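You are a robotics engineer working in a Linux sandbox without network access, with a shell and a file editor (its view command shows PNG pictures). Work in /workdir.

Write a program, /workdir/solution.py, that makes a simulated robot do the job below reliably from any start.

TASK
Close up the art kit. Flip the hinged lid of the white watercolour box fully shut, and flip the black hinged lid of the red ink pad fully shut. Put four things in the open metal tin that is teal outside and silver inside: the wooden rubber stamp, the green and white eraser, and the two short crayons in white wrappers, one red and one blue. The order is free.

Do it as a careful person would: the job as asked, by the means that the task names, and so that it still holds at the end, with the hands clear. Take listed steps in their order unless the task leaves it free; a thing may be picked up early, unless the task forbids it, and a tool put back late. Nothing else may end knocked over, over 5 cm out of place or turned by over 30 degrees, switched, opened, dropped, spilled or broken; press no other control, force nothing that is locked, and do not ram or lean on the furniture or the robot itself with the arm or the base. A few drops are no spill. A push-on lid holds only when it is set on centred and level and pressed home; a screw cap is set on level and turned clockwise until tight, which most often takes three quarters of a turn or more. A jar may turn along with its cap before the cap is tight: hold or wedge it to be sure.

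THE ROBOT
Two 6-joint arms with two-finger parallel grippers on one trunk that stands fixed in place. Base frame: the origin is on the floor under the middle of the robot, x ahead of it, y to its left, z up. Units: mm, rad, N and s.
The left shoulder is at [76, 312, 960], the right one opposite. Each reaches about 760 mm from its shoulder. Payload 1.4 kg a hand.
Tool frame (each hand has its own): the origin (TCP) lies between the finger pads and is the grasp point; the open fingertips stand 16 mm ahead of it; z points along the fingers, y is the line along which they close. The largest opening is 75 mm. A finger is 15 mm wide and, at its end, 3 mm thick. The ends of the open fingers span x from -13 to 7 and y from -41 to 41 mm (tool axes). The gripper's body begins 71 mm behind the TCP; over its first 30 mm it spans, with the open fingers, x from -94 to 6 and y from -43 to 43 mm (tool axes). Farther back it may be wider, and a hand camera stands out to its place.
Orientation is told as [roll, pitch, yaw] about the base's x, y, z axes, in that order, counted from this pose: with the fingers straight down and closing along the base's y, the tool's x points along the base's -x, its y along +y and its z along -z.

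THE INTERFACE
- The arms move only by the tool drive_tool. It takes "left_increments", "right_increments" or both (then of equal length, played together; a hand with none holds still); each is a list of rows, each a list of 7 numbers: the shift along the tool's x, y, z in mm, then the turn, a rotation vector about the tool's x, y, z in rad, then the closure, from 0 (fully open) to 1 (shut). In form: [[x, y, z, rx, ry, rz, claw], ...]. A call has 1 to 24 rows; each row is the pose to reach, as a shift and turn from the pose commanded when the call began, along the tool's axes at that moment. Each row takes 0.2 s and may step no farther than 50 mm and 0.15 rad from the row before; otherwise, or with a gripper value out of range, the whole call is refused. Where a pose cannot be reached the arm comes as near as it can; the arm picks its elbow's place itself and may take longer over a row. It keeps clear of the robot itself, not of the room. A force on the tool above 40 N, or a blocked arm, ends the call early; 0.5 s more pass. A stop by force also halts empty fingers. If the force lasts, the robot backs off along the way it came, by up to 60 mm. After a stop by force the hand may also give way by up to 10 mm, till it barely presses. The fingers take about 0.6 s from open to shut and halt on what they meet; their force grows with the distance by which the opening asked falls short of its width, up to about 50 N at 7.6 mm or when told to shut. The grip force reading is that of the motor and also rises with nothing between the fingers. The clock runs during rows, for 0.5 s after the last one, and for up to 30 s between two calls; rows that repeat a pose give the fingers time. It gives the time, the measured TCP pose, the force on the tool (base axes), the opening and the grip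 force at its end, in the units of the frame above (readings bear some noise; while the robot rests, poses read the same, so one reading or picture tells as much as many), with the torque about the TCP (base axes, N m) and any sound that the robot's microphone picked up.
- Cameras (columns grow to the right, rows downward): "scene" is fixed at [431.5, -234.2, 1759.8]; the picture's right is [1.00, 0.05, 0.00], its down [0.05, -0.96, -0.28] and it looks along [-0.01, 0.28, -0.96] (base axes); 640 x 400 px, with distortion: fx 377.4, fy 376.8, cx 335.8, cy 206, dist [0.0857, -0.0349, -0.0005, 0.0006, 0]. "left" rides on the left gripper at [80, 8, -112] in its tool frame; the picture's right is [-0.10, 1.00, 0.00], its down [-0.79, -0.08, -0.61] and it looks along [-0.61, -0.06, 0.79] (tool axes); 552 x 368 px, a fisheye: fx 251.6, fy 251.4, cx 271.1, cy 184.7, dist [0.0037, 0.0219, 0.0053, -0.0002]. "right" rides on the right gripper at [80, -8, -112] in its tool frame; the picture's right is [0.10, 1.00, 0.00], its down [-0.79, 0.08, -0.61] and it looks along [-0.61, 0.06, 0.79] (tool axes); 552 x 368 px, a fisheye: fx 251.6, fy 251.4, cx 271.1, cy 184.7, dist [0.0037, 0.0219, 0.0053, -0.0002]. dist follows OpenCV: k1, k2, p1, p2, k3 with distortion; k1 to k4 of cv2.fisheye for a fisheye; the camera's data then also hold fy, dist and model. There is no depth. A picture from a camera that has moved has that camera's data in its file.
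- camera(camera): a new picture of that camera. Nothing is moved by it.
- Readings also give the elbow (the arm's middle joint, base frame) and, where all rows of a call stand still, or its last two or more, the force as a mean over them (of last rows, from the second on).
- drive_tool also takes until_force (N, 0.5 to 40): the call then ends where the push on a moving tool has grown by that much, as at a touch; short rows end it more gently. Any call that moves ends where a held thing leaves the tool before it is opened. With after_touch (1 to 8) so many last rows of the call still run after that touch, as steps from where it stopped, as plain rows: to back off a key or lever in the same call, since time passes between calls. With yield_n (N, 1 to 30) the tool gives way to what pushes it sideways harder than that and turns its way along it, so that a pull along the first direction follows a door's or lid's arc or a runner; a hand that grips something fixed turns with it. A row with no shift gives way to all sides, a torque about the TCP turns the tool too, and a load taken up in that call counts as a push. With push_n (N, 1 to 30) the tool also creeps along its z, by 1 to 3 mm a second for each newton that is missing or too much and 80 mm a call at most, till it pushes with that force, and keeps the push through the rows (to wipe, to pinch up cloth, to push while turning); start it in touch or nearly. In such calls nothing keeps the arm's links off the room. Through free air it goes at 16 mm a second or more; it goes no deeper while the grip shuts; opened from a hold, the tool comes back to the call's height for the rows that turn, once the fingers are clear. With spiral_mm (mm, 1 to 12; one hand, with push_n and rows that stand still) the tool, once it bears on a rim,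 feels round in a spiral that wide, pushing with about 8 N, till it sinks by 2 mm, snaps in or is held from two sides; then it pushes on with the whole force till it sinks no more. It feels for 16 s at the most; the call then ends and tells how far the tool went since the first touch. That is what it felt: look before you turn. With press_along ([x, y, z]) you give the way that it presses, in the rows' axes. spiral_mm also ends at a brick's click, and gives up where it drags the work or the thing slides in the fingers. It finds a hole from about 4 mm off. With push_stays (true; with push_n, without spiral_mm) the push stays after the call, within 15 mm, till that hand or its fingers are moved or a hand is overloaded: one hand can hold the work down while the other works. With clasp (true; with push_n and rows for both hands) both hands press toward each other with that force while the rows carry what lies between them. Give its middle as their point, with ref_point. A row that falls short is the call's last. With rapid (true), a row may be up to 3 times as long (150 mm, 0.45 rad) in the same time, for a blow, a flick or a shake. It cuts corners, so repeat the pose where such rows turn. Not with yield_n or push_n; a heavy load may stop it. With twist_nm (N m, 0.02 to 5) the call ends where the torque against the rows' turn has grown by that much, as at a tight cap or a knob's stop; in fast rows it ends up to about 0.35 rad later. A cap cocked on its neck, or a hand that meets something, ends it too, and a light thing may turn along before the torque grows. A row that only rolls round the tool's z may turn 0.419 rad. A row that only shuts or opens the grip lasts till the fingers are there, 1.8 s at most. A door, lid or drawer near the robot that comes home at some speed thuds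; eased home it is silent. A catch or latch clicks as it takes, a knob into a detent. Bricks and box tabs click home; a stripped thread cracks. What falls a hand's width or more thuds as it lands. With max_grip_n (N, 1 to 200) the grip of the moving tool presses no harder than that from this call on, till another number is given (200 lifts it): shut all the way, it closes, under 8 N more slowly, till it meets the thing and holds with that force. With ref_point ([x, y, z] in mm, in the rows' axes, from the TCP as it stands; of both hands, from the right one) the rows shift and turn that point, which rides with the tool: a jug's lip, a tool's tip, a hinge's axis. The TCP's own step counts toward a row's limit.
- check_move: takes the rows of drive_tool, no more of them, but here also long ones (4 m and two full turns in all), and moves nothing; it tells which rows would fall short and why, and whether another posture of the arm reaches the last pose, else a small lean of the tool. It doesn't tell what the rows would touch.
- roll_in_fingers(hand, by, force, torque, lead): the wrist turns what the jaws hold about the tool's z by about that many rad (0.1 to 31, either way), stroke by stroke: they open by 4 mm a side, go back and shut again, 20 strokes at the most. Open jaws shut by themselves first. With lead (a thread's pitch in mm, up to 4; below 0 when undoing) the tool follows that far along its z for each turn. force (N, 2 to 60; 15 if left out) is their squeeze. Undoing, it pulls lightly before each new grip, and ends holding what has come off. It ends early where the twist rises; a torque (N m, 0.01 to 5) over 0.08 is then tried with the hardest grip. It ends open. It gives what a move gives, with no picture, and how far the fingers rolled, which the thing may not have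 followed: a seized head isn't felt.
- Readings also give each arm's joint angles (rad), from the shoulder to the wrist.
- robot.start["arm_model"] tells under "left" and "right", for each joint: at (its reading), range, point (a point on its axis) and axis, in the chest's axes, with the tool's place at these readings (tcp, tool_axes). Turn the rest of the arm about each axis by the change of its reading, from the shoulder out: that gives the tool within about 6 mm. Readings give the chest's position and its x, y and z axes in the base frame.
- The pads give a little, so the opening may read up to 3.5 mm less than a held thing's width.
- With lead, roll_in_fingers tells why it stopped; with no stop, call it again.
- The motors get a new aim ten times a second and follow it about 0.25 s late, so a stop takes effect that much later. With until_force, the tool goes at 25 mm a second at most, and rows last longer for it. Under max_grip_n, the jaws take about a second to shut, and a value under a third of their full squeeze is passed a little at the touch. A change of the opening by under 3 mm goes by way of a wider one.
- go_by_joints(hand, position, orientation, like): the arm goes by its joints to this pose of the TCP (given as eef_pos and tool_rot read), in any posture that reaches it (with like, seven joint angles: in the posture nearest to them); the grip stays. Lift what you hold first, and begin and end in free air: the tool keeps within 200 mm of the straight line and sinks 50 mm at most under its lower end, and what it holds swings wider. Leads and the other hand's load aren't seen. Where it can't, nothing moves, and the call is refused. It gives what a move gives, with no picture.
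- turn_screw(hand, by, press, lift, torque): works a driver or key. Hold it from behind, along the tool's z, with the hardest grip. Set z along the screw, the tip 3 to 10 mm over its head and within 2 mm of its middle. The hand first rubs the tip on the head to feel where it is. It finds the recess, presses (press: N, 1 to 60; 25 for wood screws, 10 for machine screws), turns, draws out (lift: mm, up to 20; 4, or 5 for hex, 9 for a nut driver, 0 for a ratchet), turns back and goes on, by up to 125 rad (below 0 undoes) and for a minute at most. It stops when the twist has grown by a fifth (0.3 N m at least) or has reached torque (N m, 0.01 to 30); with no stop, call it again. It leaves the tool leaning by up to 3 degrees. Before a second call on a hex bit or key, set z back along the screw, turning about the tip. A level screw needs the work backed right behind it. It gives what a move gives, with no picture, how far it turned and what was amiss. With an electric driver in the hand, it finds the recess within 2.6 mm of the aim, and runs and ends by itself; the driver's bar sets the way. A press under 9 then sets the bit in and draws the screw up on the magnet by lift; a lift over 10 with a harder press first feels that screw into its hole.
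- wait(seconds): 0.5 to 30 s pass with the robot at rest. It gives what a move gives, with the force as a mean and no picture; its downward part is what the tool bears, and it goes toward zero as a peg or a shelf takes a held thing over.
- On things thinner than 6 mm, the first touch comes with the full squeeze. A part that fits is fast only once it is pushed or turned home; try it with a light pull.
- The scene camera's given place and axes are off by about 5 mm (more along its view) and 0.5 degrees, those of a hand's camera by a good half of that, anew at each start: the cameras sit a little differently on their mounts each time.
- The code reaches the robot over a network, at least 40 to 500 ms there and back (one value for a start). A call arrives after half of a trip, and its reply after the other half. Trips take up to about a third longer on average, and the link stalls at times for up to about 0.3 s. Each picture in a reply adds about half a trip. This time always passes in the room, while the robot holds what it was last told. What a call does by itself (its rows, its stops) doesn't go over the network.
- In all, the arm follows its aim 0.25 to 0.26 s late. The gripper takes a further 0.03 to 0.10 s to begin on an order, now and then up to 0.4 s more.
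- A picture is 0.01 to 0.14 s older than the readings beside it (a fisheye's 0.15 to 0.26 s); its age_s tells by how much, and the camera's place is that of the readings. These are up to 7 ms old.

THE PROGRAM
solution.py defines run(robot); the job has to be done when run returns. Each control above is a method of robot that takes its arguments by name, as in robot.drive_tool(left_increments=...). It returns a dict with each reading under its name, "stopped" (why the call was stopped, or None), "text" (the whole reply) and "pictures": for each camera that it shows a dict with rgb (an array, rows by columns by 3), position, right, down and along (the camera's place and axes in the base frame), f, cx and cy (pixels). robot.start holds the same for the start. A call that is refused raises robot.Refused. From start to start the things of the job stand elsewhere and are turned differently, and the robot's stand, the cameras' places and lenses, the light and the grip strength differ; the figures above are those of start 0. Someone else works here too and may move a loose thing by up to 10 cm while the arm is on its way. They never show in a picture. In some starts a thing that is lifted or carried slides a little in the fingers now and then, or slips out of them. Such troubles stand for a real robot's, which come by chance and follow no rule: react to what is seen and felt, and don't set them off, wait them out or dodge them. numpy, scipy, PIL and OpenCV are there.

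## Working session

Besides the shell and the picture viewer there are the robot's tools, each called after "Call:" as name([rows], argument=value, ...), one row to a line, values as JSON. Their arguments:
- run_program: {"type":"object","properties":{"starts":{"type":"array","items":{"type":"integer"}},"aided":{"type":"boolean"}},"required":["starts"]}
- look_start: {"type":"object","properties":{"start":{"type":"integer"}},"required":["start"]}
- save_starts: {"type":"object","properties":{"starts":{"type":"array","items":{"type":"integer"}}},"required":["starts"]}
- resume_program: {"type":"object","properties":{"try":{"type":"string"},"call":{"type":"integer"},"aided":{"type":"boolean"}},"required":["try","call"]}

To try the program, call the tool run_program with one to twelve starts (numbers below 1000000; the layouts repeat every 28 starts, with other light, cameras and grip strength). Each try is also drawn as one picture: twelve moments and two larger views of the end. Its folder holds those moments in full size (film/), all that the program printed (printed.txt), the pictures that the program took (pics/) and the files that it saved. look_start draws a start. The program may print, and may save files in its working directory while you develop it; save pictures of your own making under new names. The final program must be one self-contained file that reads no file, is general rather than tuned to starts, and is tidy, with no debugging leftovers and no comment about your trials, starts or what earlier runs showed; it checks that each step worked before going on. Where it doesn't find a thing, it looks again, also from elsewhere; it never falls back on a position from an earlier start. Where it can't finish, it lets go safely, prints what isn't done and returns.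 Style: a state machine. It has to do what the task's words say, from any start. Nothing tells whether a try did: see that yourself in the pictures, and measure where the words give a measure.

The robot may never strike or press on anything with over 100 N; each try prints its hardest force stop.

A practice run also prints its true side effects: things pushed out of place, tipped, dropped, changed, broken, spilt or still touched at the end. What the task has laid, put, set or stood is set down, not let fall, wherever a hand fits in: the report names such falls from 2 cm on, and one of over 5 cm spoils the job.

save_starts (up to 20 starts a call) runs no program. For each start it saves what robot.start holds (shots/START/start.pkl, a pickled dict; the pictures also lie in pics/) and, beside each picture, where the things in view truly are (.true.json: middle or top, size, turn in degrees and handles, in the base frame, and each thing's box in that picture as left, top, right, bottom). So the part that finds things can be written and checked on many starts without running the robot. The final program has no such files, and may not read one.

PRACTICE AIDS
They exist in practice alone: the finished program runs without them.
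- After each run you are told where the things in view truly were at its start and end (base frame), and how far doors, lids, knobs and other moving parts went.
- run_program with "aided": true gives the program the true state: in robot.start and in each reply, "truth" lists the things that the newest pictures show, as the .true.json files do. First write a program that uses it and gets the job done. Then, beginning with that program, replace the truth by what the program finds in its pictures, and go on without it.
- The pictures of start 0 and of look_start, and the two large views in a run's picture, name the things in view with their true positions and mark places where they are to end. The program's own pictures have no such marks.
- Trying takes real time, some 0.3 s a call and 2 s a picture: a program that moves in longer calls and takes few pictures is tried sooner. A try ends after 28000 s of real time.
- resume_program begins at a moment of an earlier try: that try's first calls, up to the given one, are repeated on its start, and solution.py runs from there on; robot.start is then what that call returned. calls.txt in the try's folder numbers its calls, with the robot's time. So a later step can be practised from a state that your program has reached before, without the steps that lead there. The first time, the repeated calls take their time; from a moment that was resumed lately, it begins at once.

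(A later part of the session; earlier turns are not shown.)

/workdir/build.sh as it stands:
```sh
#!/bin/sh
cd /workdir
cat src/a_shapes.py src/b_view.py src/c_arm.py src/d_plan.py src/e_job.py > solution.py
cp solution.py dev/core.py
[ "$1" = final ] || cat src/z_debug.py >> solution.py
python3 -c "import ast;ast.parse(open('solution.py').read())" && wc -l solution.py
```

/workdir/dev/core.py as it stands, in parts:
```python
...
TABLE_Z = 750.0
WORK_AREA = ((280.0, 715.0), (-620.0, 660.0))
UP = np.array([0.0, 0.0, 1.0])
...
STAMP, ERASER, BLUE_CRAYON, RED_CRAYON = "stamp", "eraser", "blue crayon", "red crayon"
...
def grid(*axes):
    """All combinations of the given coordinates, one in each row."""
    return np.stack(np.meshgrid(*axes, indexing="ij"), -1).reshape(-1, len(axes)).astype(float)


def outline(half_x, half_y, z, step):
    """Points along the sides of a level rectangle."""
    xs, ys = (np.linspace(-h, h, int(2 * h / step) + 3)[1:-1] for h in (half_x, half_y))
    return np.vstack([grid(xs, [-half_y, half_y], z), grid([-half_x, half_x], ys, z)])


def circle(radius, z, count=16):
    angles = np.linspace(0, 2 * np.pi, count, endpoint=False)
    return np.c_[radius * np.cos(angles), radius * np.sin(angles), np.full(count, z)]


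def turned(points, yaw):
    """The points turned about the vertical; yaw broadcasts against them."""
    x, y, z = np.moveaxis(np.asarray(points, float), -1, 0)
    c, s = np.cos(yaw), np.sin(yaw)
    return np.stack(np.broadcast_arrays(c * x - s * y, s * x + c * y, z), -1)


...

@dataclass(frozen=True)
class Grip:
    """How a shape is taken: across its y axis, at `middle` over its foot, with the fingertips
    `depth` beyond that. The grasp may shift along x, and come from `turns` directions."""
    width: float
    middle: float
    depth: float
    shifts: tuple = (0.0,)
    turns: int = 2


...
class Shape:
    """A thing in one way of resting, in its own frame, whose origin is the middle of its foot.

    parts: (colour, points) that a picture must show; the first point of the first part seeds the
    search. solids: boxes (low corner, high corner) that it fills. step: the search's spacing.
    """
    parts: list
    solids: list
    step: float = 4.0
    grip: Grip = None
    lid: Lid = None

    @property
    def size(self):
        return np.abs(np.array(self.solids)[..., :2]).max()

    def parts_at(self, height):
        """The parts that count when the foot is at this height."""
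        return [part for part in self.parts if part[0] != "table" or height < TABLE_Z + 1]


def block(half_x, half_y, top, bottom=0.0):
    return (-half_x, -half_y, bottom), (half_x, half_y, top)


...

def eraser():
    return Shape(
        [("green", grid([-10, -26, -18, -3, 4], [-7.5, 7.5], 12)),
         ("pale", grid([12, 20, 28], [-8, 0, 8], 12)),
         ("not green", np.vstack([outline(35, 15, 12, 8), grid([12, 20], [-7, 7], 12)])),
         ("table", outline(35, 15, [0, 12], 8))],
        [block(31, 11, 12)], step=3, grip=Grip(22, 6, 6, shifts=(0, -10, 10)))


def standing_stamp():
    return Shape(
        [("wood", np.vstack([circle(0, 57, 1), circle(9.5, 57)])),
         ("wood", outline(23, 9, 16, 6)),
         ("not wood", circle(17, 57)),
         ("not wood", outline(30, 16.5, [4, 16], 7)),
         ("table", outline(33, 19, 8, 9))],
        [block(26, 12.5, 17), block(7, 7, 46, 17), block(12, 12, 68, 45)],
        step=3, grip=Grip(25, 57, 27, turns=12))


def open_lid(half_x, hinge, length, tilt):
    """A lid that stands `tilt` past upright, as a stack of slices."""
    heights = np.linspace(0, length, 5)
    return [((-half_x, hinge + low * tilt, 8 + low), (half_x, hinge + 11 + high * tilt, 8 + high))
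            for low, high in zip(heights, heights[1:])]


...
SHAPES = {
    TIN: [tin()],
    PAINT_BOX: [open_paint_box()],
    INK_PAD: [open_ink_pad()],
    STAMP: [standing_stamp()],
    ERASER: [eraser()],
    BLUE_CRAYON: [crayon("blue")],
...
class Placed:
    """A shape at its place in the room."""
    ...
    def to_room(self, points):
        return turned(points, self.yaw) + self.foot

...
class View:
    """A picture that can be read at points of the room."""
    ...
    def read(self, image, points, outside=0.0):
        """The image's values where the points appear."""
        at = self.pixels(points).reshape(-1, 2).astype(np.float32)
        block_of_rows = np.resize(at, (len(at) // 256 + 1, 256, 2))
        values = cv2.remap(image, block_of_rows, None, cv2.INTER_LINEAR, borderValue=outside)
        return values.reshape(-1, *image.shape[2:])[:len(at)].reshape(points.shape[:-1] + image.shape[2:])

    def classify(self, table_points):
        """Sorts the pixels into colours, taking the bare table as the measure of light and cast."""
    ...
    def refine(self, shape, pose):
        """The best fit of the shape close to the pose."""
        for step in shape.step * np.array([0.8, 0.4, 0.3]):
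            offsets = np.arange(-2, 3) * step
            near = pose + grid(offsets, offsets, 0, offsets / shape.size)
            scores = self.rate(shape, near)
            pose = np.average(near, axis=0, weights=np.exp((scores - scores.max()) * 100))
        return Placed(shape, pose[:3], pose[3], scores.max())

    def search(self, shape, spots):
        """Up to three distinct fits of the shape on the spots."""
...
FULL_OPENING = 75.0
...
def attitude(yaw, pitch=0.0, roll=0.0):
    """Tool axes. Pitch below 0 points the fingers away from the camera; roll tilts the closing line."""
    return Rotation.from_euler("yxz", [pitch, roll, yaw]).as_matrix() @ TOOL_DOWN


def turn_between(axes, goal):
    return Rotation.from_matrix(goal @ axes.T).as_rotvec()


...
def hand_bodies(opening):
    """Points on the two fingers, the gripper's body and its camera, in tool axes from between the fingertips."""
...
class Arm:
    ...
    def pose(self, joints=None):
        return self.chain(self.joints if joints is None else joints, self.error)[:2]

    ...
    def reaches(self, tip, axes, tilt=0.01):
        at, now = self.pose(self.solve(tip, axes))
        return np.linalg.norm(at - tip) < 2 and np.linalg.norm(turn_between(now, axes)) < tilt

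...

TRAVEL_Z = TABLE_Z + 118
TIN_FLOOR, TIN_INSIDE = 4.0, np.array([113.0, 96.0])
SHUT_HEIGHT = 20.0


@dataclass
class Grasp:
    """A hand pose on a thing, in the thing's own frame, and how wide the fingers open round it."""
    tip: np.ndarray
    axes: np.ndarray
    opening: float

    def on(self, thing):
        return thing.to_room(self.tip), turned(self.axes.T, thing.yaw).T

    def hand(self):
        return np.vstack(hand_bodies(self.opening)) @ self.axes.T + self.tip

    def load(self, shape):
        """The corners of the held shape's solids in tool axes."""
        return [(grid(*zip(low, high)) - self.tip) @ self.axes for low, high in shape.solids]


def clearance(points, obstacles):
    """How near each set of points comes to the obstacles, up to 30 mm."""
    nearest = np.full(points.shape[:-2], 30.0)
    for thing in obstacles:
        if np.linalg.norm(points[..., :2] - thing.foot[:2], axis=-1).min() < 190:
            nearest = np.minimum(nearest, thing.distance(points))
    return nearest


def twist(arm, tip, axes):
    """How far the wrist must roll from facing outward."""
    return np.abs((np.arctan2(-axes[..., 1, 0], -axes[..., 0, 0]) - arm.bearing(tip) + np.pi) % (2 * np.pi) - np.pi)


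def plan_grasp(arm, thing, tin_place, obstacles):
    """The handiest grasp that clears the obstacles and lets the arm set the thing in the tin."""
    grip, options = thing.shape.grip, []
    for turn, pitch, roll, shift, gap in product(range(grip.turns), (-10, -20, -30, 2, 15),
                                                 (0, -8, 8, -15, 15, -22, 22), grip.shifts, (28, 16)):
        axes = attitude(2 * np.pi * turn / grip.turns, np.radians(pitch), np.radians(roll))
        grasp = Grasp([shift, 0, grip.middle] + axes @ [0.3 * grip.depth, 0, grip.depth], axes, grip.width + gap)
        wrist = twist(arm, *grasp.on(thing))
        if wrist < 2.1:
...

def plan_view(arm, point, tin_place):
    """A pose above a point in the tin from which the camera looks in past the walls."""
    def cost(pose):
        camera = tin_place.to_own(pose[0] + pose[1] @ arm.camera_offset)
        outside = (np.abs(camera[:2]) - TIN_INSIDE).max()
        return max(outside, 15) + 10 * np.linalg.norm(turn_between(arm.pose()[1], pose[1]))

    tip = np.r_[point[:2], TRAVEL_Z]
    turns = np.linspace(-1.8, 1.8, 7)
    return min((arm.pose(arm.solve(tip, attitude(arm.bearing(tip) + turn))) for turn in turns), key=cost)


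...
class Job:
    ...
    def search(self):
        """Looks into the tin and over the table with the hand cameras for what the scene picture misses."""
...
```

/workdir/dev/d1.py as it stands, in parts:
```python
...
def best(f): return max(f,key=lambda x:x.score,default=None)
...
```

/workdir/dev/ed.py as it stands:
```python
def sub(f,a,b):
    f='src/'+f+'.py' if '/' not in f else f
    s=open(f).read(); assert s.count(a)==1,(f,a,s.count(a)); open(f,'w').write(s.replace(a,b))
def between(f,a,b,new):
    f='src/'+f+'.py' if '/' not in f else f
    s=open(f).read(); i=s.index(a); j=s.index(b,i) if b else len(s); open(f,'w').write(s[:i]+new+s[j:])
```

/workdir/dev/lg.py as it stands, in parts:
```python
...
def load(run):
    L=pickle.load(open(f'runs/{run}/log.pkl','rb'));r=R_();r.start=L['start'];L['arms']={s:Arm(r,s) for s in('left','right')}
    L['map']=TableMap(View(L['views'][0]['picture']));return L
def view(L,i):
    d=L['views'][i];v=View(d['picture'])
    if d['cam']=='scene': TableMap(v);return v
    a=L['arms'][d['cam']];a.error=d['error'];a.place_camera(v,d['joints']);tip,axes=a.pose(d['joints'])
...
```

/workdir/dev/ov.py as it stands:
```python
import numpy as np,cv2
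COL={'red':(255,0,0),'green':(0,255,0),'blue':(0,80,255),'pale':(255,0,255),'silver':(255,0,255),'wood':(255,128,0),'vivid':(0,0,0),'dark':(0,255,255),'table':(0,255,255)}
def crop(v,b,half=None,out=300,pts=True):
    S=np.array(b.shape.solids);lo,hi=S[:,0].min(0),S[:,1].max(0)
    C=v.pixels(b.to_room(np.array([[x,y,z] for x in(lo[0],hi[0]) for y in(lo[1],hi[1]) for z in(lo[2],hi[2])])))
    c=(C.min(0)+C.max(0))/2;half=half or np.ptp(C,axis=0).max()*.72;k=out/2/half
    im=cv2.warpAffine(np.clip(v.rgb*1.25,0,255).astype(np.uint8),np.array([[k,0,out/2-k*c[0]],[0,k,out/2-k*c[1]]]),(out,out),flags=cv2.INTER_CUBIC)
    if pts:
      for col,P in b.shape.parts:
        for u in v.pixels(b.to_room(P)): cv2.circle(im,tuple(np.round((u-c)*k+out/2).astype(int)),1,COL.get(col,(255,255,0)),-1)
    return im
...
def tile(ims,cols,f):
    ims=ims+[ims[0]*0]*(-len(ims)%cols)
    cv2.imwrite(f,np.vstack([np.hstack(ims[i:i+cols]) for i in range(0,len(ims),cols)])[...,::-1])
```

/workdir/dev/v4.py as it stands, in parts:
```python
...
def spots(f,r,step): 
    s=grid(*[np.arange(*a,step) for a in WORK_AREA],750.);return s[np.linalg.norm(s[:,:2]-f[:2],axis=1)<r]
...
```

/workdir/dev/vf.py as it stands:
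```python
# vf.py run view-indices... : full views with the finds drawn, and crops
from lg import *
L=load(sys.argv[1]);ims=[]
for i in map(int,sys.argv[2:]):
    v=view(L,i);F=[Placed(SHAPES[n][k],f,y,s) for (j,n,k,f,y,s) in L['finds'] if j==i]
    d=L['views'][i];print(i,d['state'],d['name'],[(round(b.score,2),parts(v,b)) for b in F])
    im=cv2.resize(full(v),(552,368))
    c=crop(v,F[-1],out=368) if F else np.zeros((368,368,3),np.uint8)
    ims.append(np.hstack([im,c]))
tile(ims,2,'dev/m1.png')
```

```bash
cd /workdir && cat dev/lg.py && export OMP_NUM_THREADS=1 OPENBLAS_NUM_THREADS=1 && PYTHONPATH=dev python3 dev/vf.py 010_start5 22 23 25 26 24 28
```

```text
import sys,pickle,time,os; sys.path.insert(0,'dev')
exec(open('dev/core.py').read())
from ov import *
np.set_printoptions(precision=1,suppress=True,linewidth=220)
class R_: pass
def load(run):
    L=pickle.load(open(f'runs/{run}/log.pkl','rb'));r=R_();r.start=L['start'];L['arms']={s:Arm(r,s) for s in('left','right')}
    L['map']=TableMap(View(L['views'][0]['picture']));return L
def view(L,i):
    d=L['views'][i];v=View(d['picture'])
    if d['cam']=='scene': TableMap(v);return v
    a=L['arms'][d['cam']];a.error=d['error'];a.place_camera(v,d['joints']);tip,axes=a.pose(d['joints'])
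    v.hide([b@axes.T+tip for b in (*hand_bodies(d['opening'])[:3],*d.get('load',[]))]);v.classify(L['map'].bare_points);return v
def full(v,things=()):
    im=np.clip(v.rgb*1.2,0,255).astype(np.uint8)
    cs,_=cv2.findContours(v.clear.astype(np.uint8),cv2.RETR_LIST,cv2.CHAIN_APPROX_NONE);cv2.drawContours(im,cs,-1,(0,160,0),1)
    for b in things:
      for col,P in b.shape.parts:
        for u in v.pixels(b.to_room(P)): cv2.circle(im,tuple(np.round(u).astype(int)),2,COL.get(col,(255,255,0)),-1)
    return imTraceback (most recent call last):
  File "/workdir/dev/vf.py", line 2, in <module>
    from lg import *
  File "/workdir/dev/lg.py", line 2, in <module>
    exec(open('dev/core.py').read())
    ~~~~^^^^^^^^^^^^^^^^^^^^^^^^^^^^
  File "<string>", line 12, in <module>
ModuleNotFoundError: No module named 'cv2'
```

View /workdir/dev/m1.png

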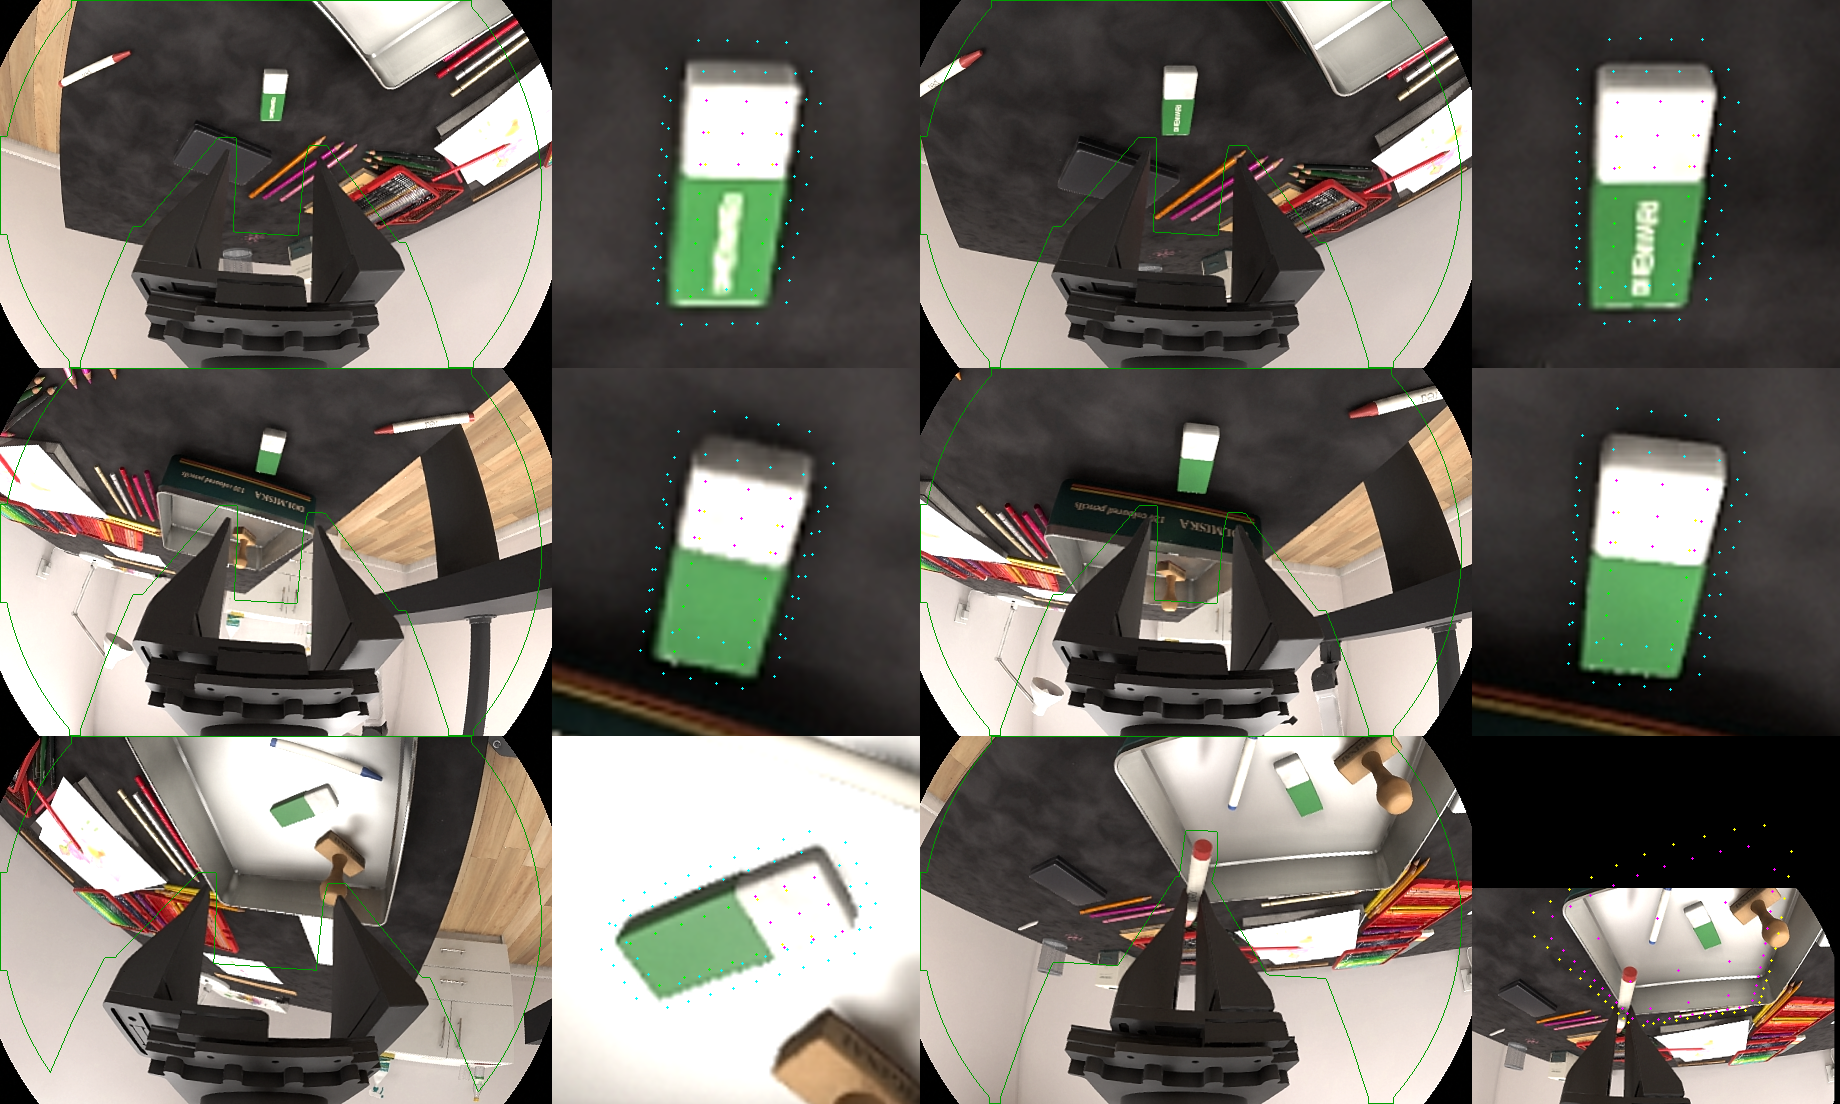

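```bash
cd /workdir && ./build.sh && export OMP_NUM_THREADS=1 OPENBLAS_NUM_THREADS=1 && cat > dev/pr1.py <<'E'
from lg import *
def contrast(v,b):
    P=grid(np.arange(-24,0,2),np.arange(-8,9),12)
    l=v.read(v.whiteness,b.to_room(P)).reshape(12,17).mean(0)
    return l[4:-4].max()/l.min(), l[4:-4].max()/max(l[:8].min(),l[9:].min())
for run in ['009_start0','009_start3','010_start3','010_start5','010_start7','010_start15','011_start5']:
    L=load(run);o=[]
    for (j,n,k,f,y,s) in L['finds']:
        if n==ERASER:
            v=view(L,j);b=Placed(SHAPES[n][k],f,y,s);c=contrast(v,b)
            o.append(f"v{j}{L['views'][j]['cam'][0]}{'T' if f[2]>751 else ''} {c[0]:.2f}/{c[1]:.2f}")
    print(run,' '.join(o))
E
python3 dev/pr1.py; cat dev/ed.py; cat dev/p1.py; cat dev/d1.py
```

```text
1265 solution.py
009_start0 v2r 1.79/1.52 v7s 1.84/1.76 v10s 1.86/1.81 v15s 1.84/1.77 v18s 1.88/1.87 v19r 1.77/1.67 v20r 1.97/1.85 v22rT 1.49/1.47 v23sT 1.54/1.53 v28sT 1.54/1.53
009_start3 v2r 1.02/1.01
010_start3 v2r 1.03/1.01 v7s 2.26/1.97 v10s 2.27/2.02 v15s 2.27/1.98 v18s 2.14/1.92 v19r 2.34/2.31 v20r 2.67/2.63 v22rT 1.80/1.65 v23sT 1.90/1.88 v28sT 1.89/1.88
010_start5 v2r 2.37/1.90 v7s 1.73/1.62 v10s 1.71/1.62 v13s 1.70/1.64 v18s 1.72/1.64 v21s 1.68/1.63 v22r 2.81/2.79 v23r 2.81/2.74 v24s 1.02/1.02 v25r 1.01/1.01 v26r 1.03/1.02 v28rT 1.01/1.01 v29sT 1.02/1.02 v37sT 1.02/1.02 v41sT 1.03/1.03 v45sT 1.04/1.03 v49sT 1.02/1.02 v52sT 1.03/1.02
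010_start7 v2r 2.42/2.41 v7s 2.01/1.94 v10s 2.02/1.96 v15s 2.03/1.96 v18s 2.02/1.95 v19r 2.06/1.98 v20r 2.54/2.27 v22rT 2.34/2.28 v23sT 1.91/1.89 v28sT 1.89/1.87
010_start15 v2r 2.46/2.24 v7s 2.18/1.95 v10s 2.16/1.95 v17s 2.15/1.98 v20s 2.14/1.97 v21r 2.19/2.12 v22r 2.42/2.32 v24rT 1.97/1.86 v25sT 1.94/1.94 v31sT 1.94/1.85 v36sT 1.86/1.77
011_start5 v2r 2.37/1.90 v7s 1.73/1.62 v10s 1.75/1.65 v15s 1.72/1.63 v18s 1.69/1.63 v19r 2.76/2.75 v20r 2.81/2.71 v22rT 2.43/2.39 v23sT 1.67/1.47 v32sT 1.68/1.49
def sub(f,a,b):
    f='src/'+f+'.py' if '/' not in f else f
    s=open(f).read(); assert s.count(a)==1,(f,a,s.count(a)); open(f,'w').write(s.replace(a,b))
def between(f,a,b,new):
    f='src/'+f+'.py' if '/' not in f else f
    s=open(f).read(); i=s.index(a); j=s.index(b,i) if b else len(s); open(f,'w').write(s[:i]+new+s[j:])
import sys,time,pickle; sys.path.insert(0,'dev')
exec(''.join(open(f'src/{f}.py').read() for f in('a_shapes','b_view','c_arm','d_plan','e_job')))
from t2 import truth
np.set_printoptions(precision=0,suppress=True,linewidth=220)
NAME={TIN:'pencil tin',PAINT_BOX:'box of watercolours',INK_PAD:'ink pad',STAMP:'rubber stamp',ERASER:'eraser',BLUE_CRAYON:'crayon',RED_CRAYON:'crayon'}
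def tr(T,n):
    x=[t for t in T if t['name']==NAME[n] and 'centre' in t]
    if n==BLUE_CRAYON: x=[t for t in x if t['centre'][1]>50]
    if n==RED_CRAYON: x=[t for t in x if t['centre'][1]<50]
    return x[0] if x else None
class R: pass
def ang(ax):
    return np.degrees(Rotation.from_matrix(ax@TOOL_DOWN).as_euler('yxz'))
if __name__=='__main__':
  for s in map(int,sys.argv[1:]):
    r=R();r.start=pickle.load(open(f'shots/{s}/start.pkl','rb'));j=Job(r);T=truth(s);o=[]
    for n in SHAPES:
        t=tr(T,n)
        if t: j.known[n]=Placed(SHAPES[n][0],np.r_[t['centre'][:2],750.],np.radians(t['yaw']))
    for n in JOBS:
        if n not in j.known: continue
        j.name=n;t0=time.time()
        try: j.choose()
        except Setback: o.append(n+' FAIL');continue
        th=j.known[n];dt=time.time()-t0
        if n in SHUT_SHAPES:
            p,ax=j.sweep;sw=p[:,None]+np.vstack(hand_bodies(0))@ax.T
            o.append(f"{n[:3]} {j.arm.side[0]} {ang(ax)} c{clearance(sw,j.obstacles()).min():.0f}/{th.distance(sw[0]):.0f} {dt:.0f}s");j.known[n]=Placed(SHUT_SHAPES[n],th.foot,th.yaw)
        else:
            g=j.grasp;pl=plan_setting(j.arm,th.shape,g,j.known[TIN],j.obstacles())[0]
            h=Grasp(g.tip,g.axes,th.shape.grip.width+14).hand()
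            o.append(f"{n[:3]} {j.arm.side[0]} {ang(g.on(th)[1])} s{g.tip[0]:.0f} o{g.opening} c{clearance(th.to_room(g.hand()),j.obstacles()):.0f}/{clearance(pl.to_room(h),j.obstacles()):.0f} {dt:.0f}s");j.known[n]=pl
    print(s,' | '.join(o),flush=True)
import os,sys,time,pickle,json; sys.path.insert(0,'dev')
exec(open('src/a_shapes.py').read()+open('src/b_view.py').read())
from t2 import truth
np.set_printoptions(precision=1,suppress=True,linewidth=220)
NAME={TIN:'pencil tin',PAINT_BOX:'box of watercolours',INK_PAD:'ink pad',STAMP:'rubber stamp',ERASER:'eraser',BLUE_CRAYON:'crayon',RED_CRAYON:'crayon'}
def best(f): return max(f,key=lambda x:x.score,default=None)
def tr(T,n):
    x=[t for t in T if t['name']==NAME[n] and 'centre' in t]
    if n==BLUE_CRAYON: x=[t for t in x if t['centre'][1]>50]
    if n==RED_CRAYON: x=[t for t in x if t['centre'][1]<50]
    return x[0] if x else None
if __name__=='__main__':
  for s in map(int,sys.argv[1:]):
    d=pickle.load(open(f'shots/{s}/start.pkl','rb'));v=View(d['pictures']['scene'])
    v.classify(grid(np.arange(420,700,6),np.arange(-500,500,6),TABLE_Z));T=truth(s);o=[]
    for n,sh in SHAPES.items():
        if os.environ.get('N') and n[:3] not in os.environ['N']: continue
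        t0=time.time();sh=sh[0]
        spots=grid(*[np.arange(*a,sh.step) for a in WORK_AREA],TABLE_Z)
        b=best(v.search(sh,spots));t=tr(T,n)
        if b is None or t is None: o.append(f'{n[:5]} none');continue
        far=spots[np.linalg.norm(spots[:,:2]-t['centre'][:2],axis=1)>(130 if n==TIN else 110)];t1=time.time()-t0
        b2=best(v.search(sh,far))
        per=180 if n in(TIN,STAMP) else 360
        o.append(f"{n[:5]} {b.score:.2f}/{b2.score if b2 else 0:.2f} {b.foot[0]-t['centre'][0]:3.0f},{b.foot[1]-t['centre'][1]:3.0f},{(np.degrees(b.yaw)-t['yaw']+per/2)%per-per/2:4.0f} {t1:.0f}s")
    print(s,' | '.join(o),flush=True)
```

```bash
cd /workdir && ls shots | sort -n | tr '\n' ' ' && export OMP_NUM_THREADS=1 OPENBLAS_NUM_THREADS=1 && cat > dev/pr2.py <<'E'
from d1 import *
def contrast(v,b):
    P=grid(np.arange(-24,0,2),np.arange(-8,9),12)
    l=v.read(v.whiteness,b.to_room(P)).reshape(12,17).mean(0)
    return l[4:-4].max()/max(l[:8].min(),l[9:].min())
o=[]
for s in sorted(map(int,os.listdir('shots'))):
    d=pickle.load(open(f'shots/{s}/start.pkl','rb'));v=View(d['pictures']['scene'])
    v.classify(grid(np.arange(420,700,6),np.arange(-500,500,6),TABLE_Z));sh=SHAPES[ERASER][0]
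    b=best(v.search(sh,grid(*[np.arange(*a,sh.step) for a in WORK_AREA],TABLE_Z)))
    o.append(f'{s}:{b.score:.2f}/{contrast(v,b):.2f}' if b else f'{s}:none')
print(' '.join(o))
E
python3 dev/pr2.py
```

```text
0 1 2 3 4 5 6 7 8 9 10 11 12 13 14 15 16 17 18 19 20 21 22 23 24 25 26 27 0:0.98/1.79 1:0.99/1.66 2:0.96/1.81 3:0.99/1.95 4:1.00/2.24 5:0.92/1.65 6:0.96/1.90 7:0.70/1.32 8:0.99/1.83 9:0.99/2.09 10:0.99/2.41 11:0.95/1.62 12:0.93/1.85 13:0.99/1.79 14:0.97/1.52 15:0.99/1.92 16:0.90/1.88 17:0.96/1.76 18:0.93/1.58 19:0.94/1.85 20:0.97/1.92 21:0.98/1.68 22:0.92/2.07 23:0.98/2.02 24:0.99/2.14 25:0.99/2.01 26:0.99/1.63 27:0.98/1.74
```

```bash
cd /workdir && cp -r src dev/src_before_roll && cat > /tmp/e1.py <<'E'
import sys; sys.path.insert(0,'dev')
from ed import *
sub('a_shapes','''@dataclass(frozen=True)
class Lid:''','''@dataclass(frozen=True)
class Roll:
    """How a tipped shape is turned toward upright: the hand, at `yaw`, takes it across `width`
    and lifts its far side."""
    width: float
    yaw: float


@dataclass(frozen=True)
class Lid:''')
sub('a_shapes','''    search. solids: boxes (low corner, high corner) that it fills. step: the search's spacing.
    """''','''    search. solids: boxes (low corner, high corner) that it fills. step: the search's spacing.
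    printed: whether a line of print runs along its top, where that tells two ways apart.
    """''')
sub('a_shapes','''    grip: Grip = None
    lid: Lid = None
''','''    printed: bool = None
    grip: Grip = None
    roll: Roll = None
    lid: Lid = None
''')
sub('a_shapes','''    def parts_at(self, height):''','''    @property
    def height(self):
        return np.array(self.solids)[..., 2].max()

    def parts_at(self, height):''')
between('a_shapes','def eraser():','def standing_stamp','''def eraser(width, height, **traits):
    half = width / 2
    rim = outline(35, half + 4, height, 8)
    return Shape(
        [("green", grid([-10, -26, -18, -3, 4], [3.5 - half, half - 3.5], height)),
         ("pale", grid([12, 20, 28], [3 - half, 0, half - 3], height)),
         ("not green", np.vstack([rim, grid([12, 20], [4 - half, half - 4], height)])),
         ("table", np.vstack([rim, rim * [1, 1, 0]]))],
        [block(31, half, height)], step=3, grip=Grip(width, height / 2, 6, shifts=(0, -10, 10)), **traits)


''')
sub('a_shapes','''def open_lid(''','''def lying_stamp(width, height, droop):
    """The stamp on one side of its base. Its handle points along x and droops to the ground."""
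    middle = height / 2 * np.cos(droop) + 8.5 * np.sin(droop)

    def lean(points):
        return Rotation.from_rotvec([0, droop, 0]).apply(points) + middle * UP

    def box(*spans):
        corners = lean(grid(*spans))
        return corners.min(0), corners.max(0)

    knob = lean([48.5, 0, 0])
    return Shape(
        [("wood", knob + np.vstack([circle(0, 0, 1), circle(8, 0)])),
         ("wood", lean(np.vstack([grid([-2, 5], np.linspace(3 - width / 2, width / 2 - 3, 6), height / 2),
                                  grid([16, 22, 28, 34], 0, 0)]))),
         ("not wood", knob + circle(17, 0)),
         ("not wood", lean(outline(13, width / 2 + 4, [0, height / 2], 7))),
         ("table", lean(outline(16, width / 2 + 7, 0, 9)))],
        [box([-8.5, 8.5], [-width / 2, width / 2], [-height / 2, height / 2]),
         box([8, 38], [-7, 7], [-7, 7]), (knob - 12, knob + 12)],
        step=3, grip=Grip(width, middle, 8), roll=Roll(width, 0))


def open_lid(''')
sub('a_shapes','''    STAMP: [standing_stamp()],
    ERASER: [eraser()],''','''    STAMP: [standing_stamp(), lying_stamp(52, 25, 0), lying_stamp(25, 52, 0.32)],
    ERASER: [eraser(22, 12, printed=True), eraser(22, 12, printed=False, roll=Roll(62, np.pi / 2)),
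             eraser(12, 22, roll=Roll(62, np.pi / 2))],''')

sub('b_view','''        return Placed(shape, pose[:3], pose[3], scores.max())
''','''        fit = Placed(shape, pose[:3], pose[3], scores.max())
        if shape.printed is not None and self.shows_print(fit) is (not shape.printed):
            fit.score *= 0.8
        return fit

    def shows_print(self, thing):
        """Whether a bright line runs along the middle of the eraser's sleeve; None if that is hidden."""
        sleeve = thing.to_room(grid(np.arange(-8, 9), np.arange(-24, 0, 2), 12)[:, [1, 0, 2]])
        if self.read(self.clear, sleeve).mean() < 0.9:
            return None
        lines = self.read(self.whiteness, sleeve).reshape(17, -1).mean(1)
        return bool(lines[4:-4].max() > 1.17 * max(lines[:8].min(), lines[9:].min()))
''')

between('d_plan','TRAVEL_Z =','def clearance','''TRAVEL_Z = TABLE_Z + 118
TIN_FLOOR, TIN_INSIDE = 4.0, np.array([113.0, 96.0])
ROLL_PITCHES = np.radians([32, -44])


class Grasp:
    """A hand pose on a thing, in the thing's own frame, with the fingers open `gap` wider than its `width`.
    It is raised as far as needed to keep the hand above the ground."""

    def __init__(self, tip, axes, width, gap):
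        self.tip, self.axes, self.width = tip, axes, width
        self.opening = min(width + gap, FULL_OPENING)
        self.tip = tip + max(0.0, -self.hand()[:, 2].min()) * UP

    def on(self, thing):
        return thing.to_room(self.tip), turned(self.axes.T, thing.yaw).T

    def hand(self):
        return np.vstack(hand_bodies(self.opening)) @ self.axes.T + self.tip

    def load(self, shape):
        """The corners of the held shape's solids in tool axes."""
        return [(grid(*zip(low, high)) - self.tip) @ self.axes for low, high in shape.solids]

    def release(self):
        return Grasp(self.tip, self.axes, self.width, 14)


''')
between('d_plan','def plan_grasp','def plan_view','''def plan_grasp(arm, thing, spots, obstacles):
    """The handiest grasp that clears the obstacles and lets the arm set the thing on one of the spots."""
    grip, options = thing.shape.grip, []
    beside = [other for other in obstacles if other.foot[2] + other.shape.height > thing.foot[2] + 1]
    for turn, pitch, roll, shift, gap in product(range(grip.turns), (-10, -20, -30, 2, 15),
                                                 (0, -8, 8, -15, 15, -22, 22), grip.shifts, (28, 16)):
        axes = attitude(2 * np.pi * turn / grip.turns, np.radians(pitch), np.radians(roll))
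        grasp = Grasp([shift, 0, grip.middle] + axes @ [0.3 * grip.depth, 0, grip.depth], axes, grip.width, gap)
        wrist = twist(arm, *grasp.on(thing))
        if wrist < 2.1:
            room = clearance(thing.to_room(grasp.hand()), beside)
            change = np.linalg.norm(turn_between(arm.pose()[1], grasp.on(thing)[1]))
            cost = (abs(pitch + 10) / 20 + abs(roll) / 7 + abs(shift) / 12 + (28 - gap) / 12
                    + 0.6 * wrist + 0.6 * min(change, 1) + 0.6 * max(0, 13 - room))
            if room > 1.5:
                options.append((cost, grasp))
    best, least, leans = None, np.inf, []
    for cost, grasp in sorted(options, key=lambda option: option[0]):
        if cost >= least or (best and len(leans) > 5):
            break
        tip, axes = grasp.on(thing)
        if any(np.allclose(grasp.axes[2], lean) for lean in leans):
            continue
        if arm.reaches(tip, axes) and arm.reaches(tip + 50 * UP, axes, 0.05):
            leans.append(grasp.axes[2])
            place, room = plan_setting(arm, thing.shape, grasp, spots, obstacles)
            cost += 0.5 * max(0, 12 - room)
            if place and cost < least:
                best, least = grasp, cost
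    return best


def plan_setting(arm, shape, grasp, spots, obstacles):
    """A free place on one of the spots for the held shape, on the arm's own side, and the room around it.
    A place on the table must allow the shape to be rolled there."""
    low, high = np.array(shape.solids)[:, 0].min(0), np.array(shape.solids)[:, 1].max(0)
    hand = grasp.release().hand()
    load = outline(*(high - low)[:2] / 2, 2, 8) + (low + high) * [0.5, 0.5, 0]
    points = np.vstack([hand[hand[:, 2] < 85], load, grid([low[0], high[0]], [low[1], high[1]], 2)])
    distance = np.linalg.norm(spots[:, :2] - arm.pivots[0, :2], axis=1)
    options = []
    for yaw in np.radians(np.arange(0, 360, 22.5)):
        wrist = twist(arm, spots, turned(grasp.axes.T, yaw).T)
        if wrist.min(initial=np.inf) < 2.0:
            room = clearance(spots[:, None] + turned(points, yaw), obstacles)
            costs = 0.6 * np.maximum(0, 15 - room) + distance / 60 + 0.5 * wrist
            options += [(costs[i], Placed(shape, spots[i], yaw), room[i]) for i in np.flatnonzero(room > 4)]
    too_far = {}
    for _, place, room in sorted(options, key=lambda option: option[0]):
        tip, axes = grasp.on(place)
        reach = np.linalg.norm(tip[:2] - arm.pivots[0, :2])
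        if reach < too_far.get(place.yaw, np.inf):
            if not (arm.reaches(tip, axes, 0.04) and arm.reaches(np.r_[tip[:2], TRAVEL_Z], axes, 0.3)):
                too_far[place.yaw] = reach - 8
            elif place.foot[2] > TABLE_Z or plan_roll(arm, place, obstacles, margin=20):
                return place, room
    return None, 0.0


def plan_roll(arm, thing, obstacles, margin=8):
    """The grasps before and after a turn that brings a tipped thing most of the way onto its next face."""
    shape = thing.shape
    middle = shape.grip.middle * UP
    first, last = (attitude(shape.roll.yaw, pitch) for pitch in ROLL_PITCHES)
    before = Grasp(middle + 5 * first[:, 2], first, shape.roll.width, 28)
    tip = middle + last @ first.T @ (before.tip - middle)
    lowest = (np.vstack(before.load(shape)) @ last.T + tip)[:, 2].min()
    after = Grasp(tip - lowest * UP, last, shape.roll.width, 28)
    swept = thing.to_room(np.vstack([before.hand(), after.hand()]))
    if (swept[:, 0].max() + margin > WORK_AREA[0][1] or twist(arm, *before.on(thing)) > 1.9 - margin / 100
            or clearance(swept, obstacles) < margin):
        return None
    poses = [grasp.on(thing) for grasp in (before, after)]
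    if all(arm.reaches(tip + height * UP, axes, 0.03) for tip, axes in poses for height in (0, 50)):
        return before, after
    return None


''')
E
python3 /tmp/e1.py && grep -n "SHUT_HEIGHT" src/*.py; sed -n 1,40p dev/ov.py
```

```text
import numpy as np,cv2
COL={'red':(255,0,0),'green':(0,255,0),'blue':(0,80,255),'pale':(255,0,255),'silver':(255,0,255),'wood':(255,128,0),'vivid':(0,0,0),'dark':(0,255,255),'table':(0,255,255)}
def crop(v,b,half=None,out=300,pts=True):
    S=np.array(b.shape.solids);lo,hi=S[:,0].min(0),S[:,1].max(0)
    C=v.pixels(b.to_room(np.array([[x,y,z] for x in(lo[0],hi[0]) for y in(lo[1],hi[1]) for z in(lo[2],hi[2])])))
    c=(C.min(0)+C.max(0))/2;half=half or np.ptp(C,axis=0).max()*.72;k=out/2/half
    im=cv2.warpAffine(np.clip(v.rgb*1.25,0,255).astype(np.uint8),np.array([[k,0,out/2-k*c[0]],[0,k,out/2-k*c[1]]]),(out,out),flags=cv2.INTER_CUBIC)
    if pts:
      for col,P in b.shape.parts:
        for u in v.pixels(b.to_room(P)): cv2.circle(im,tuple(np.round((u-c)*k+out/2).astype(int)),1,COL.get(col,(255,255,0)),-1)
    return im
def parts(v,b): return [round(float(v.rate(type(b.shape)([p],b.shape.solids),np.r_[b.foot,b.yaw][None])[0]),2) for p in b.shape.parts_at(b.foot[2])]
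def tile(ims,cols,f):
    ims=ims+[ims[0]*0]*(-len(ims)%cols)
    cv2.imwrite(f,np.vstack([np.hstack(ims[i:i+cols]) for i in range(0,len(ims),cols)])[...,::-1])
```

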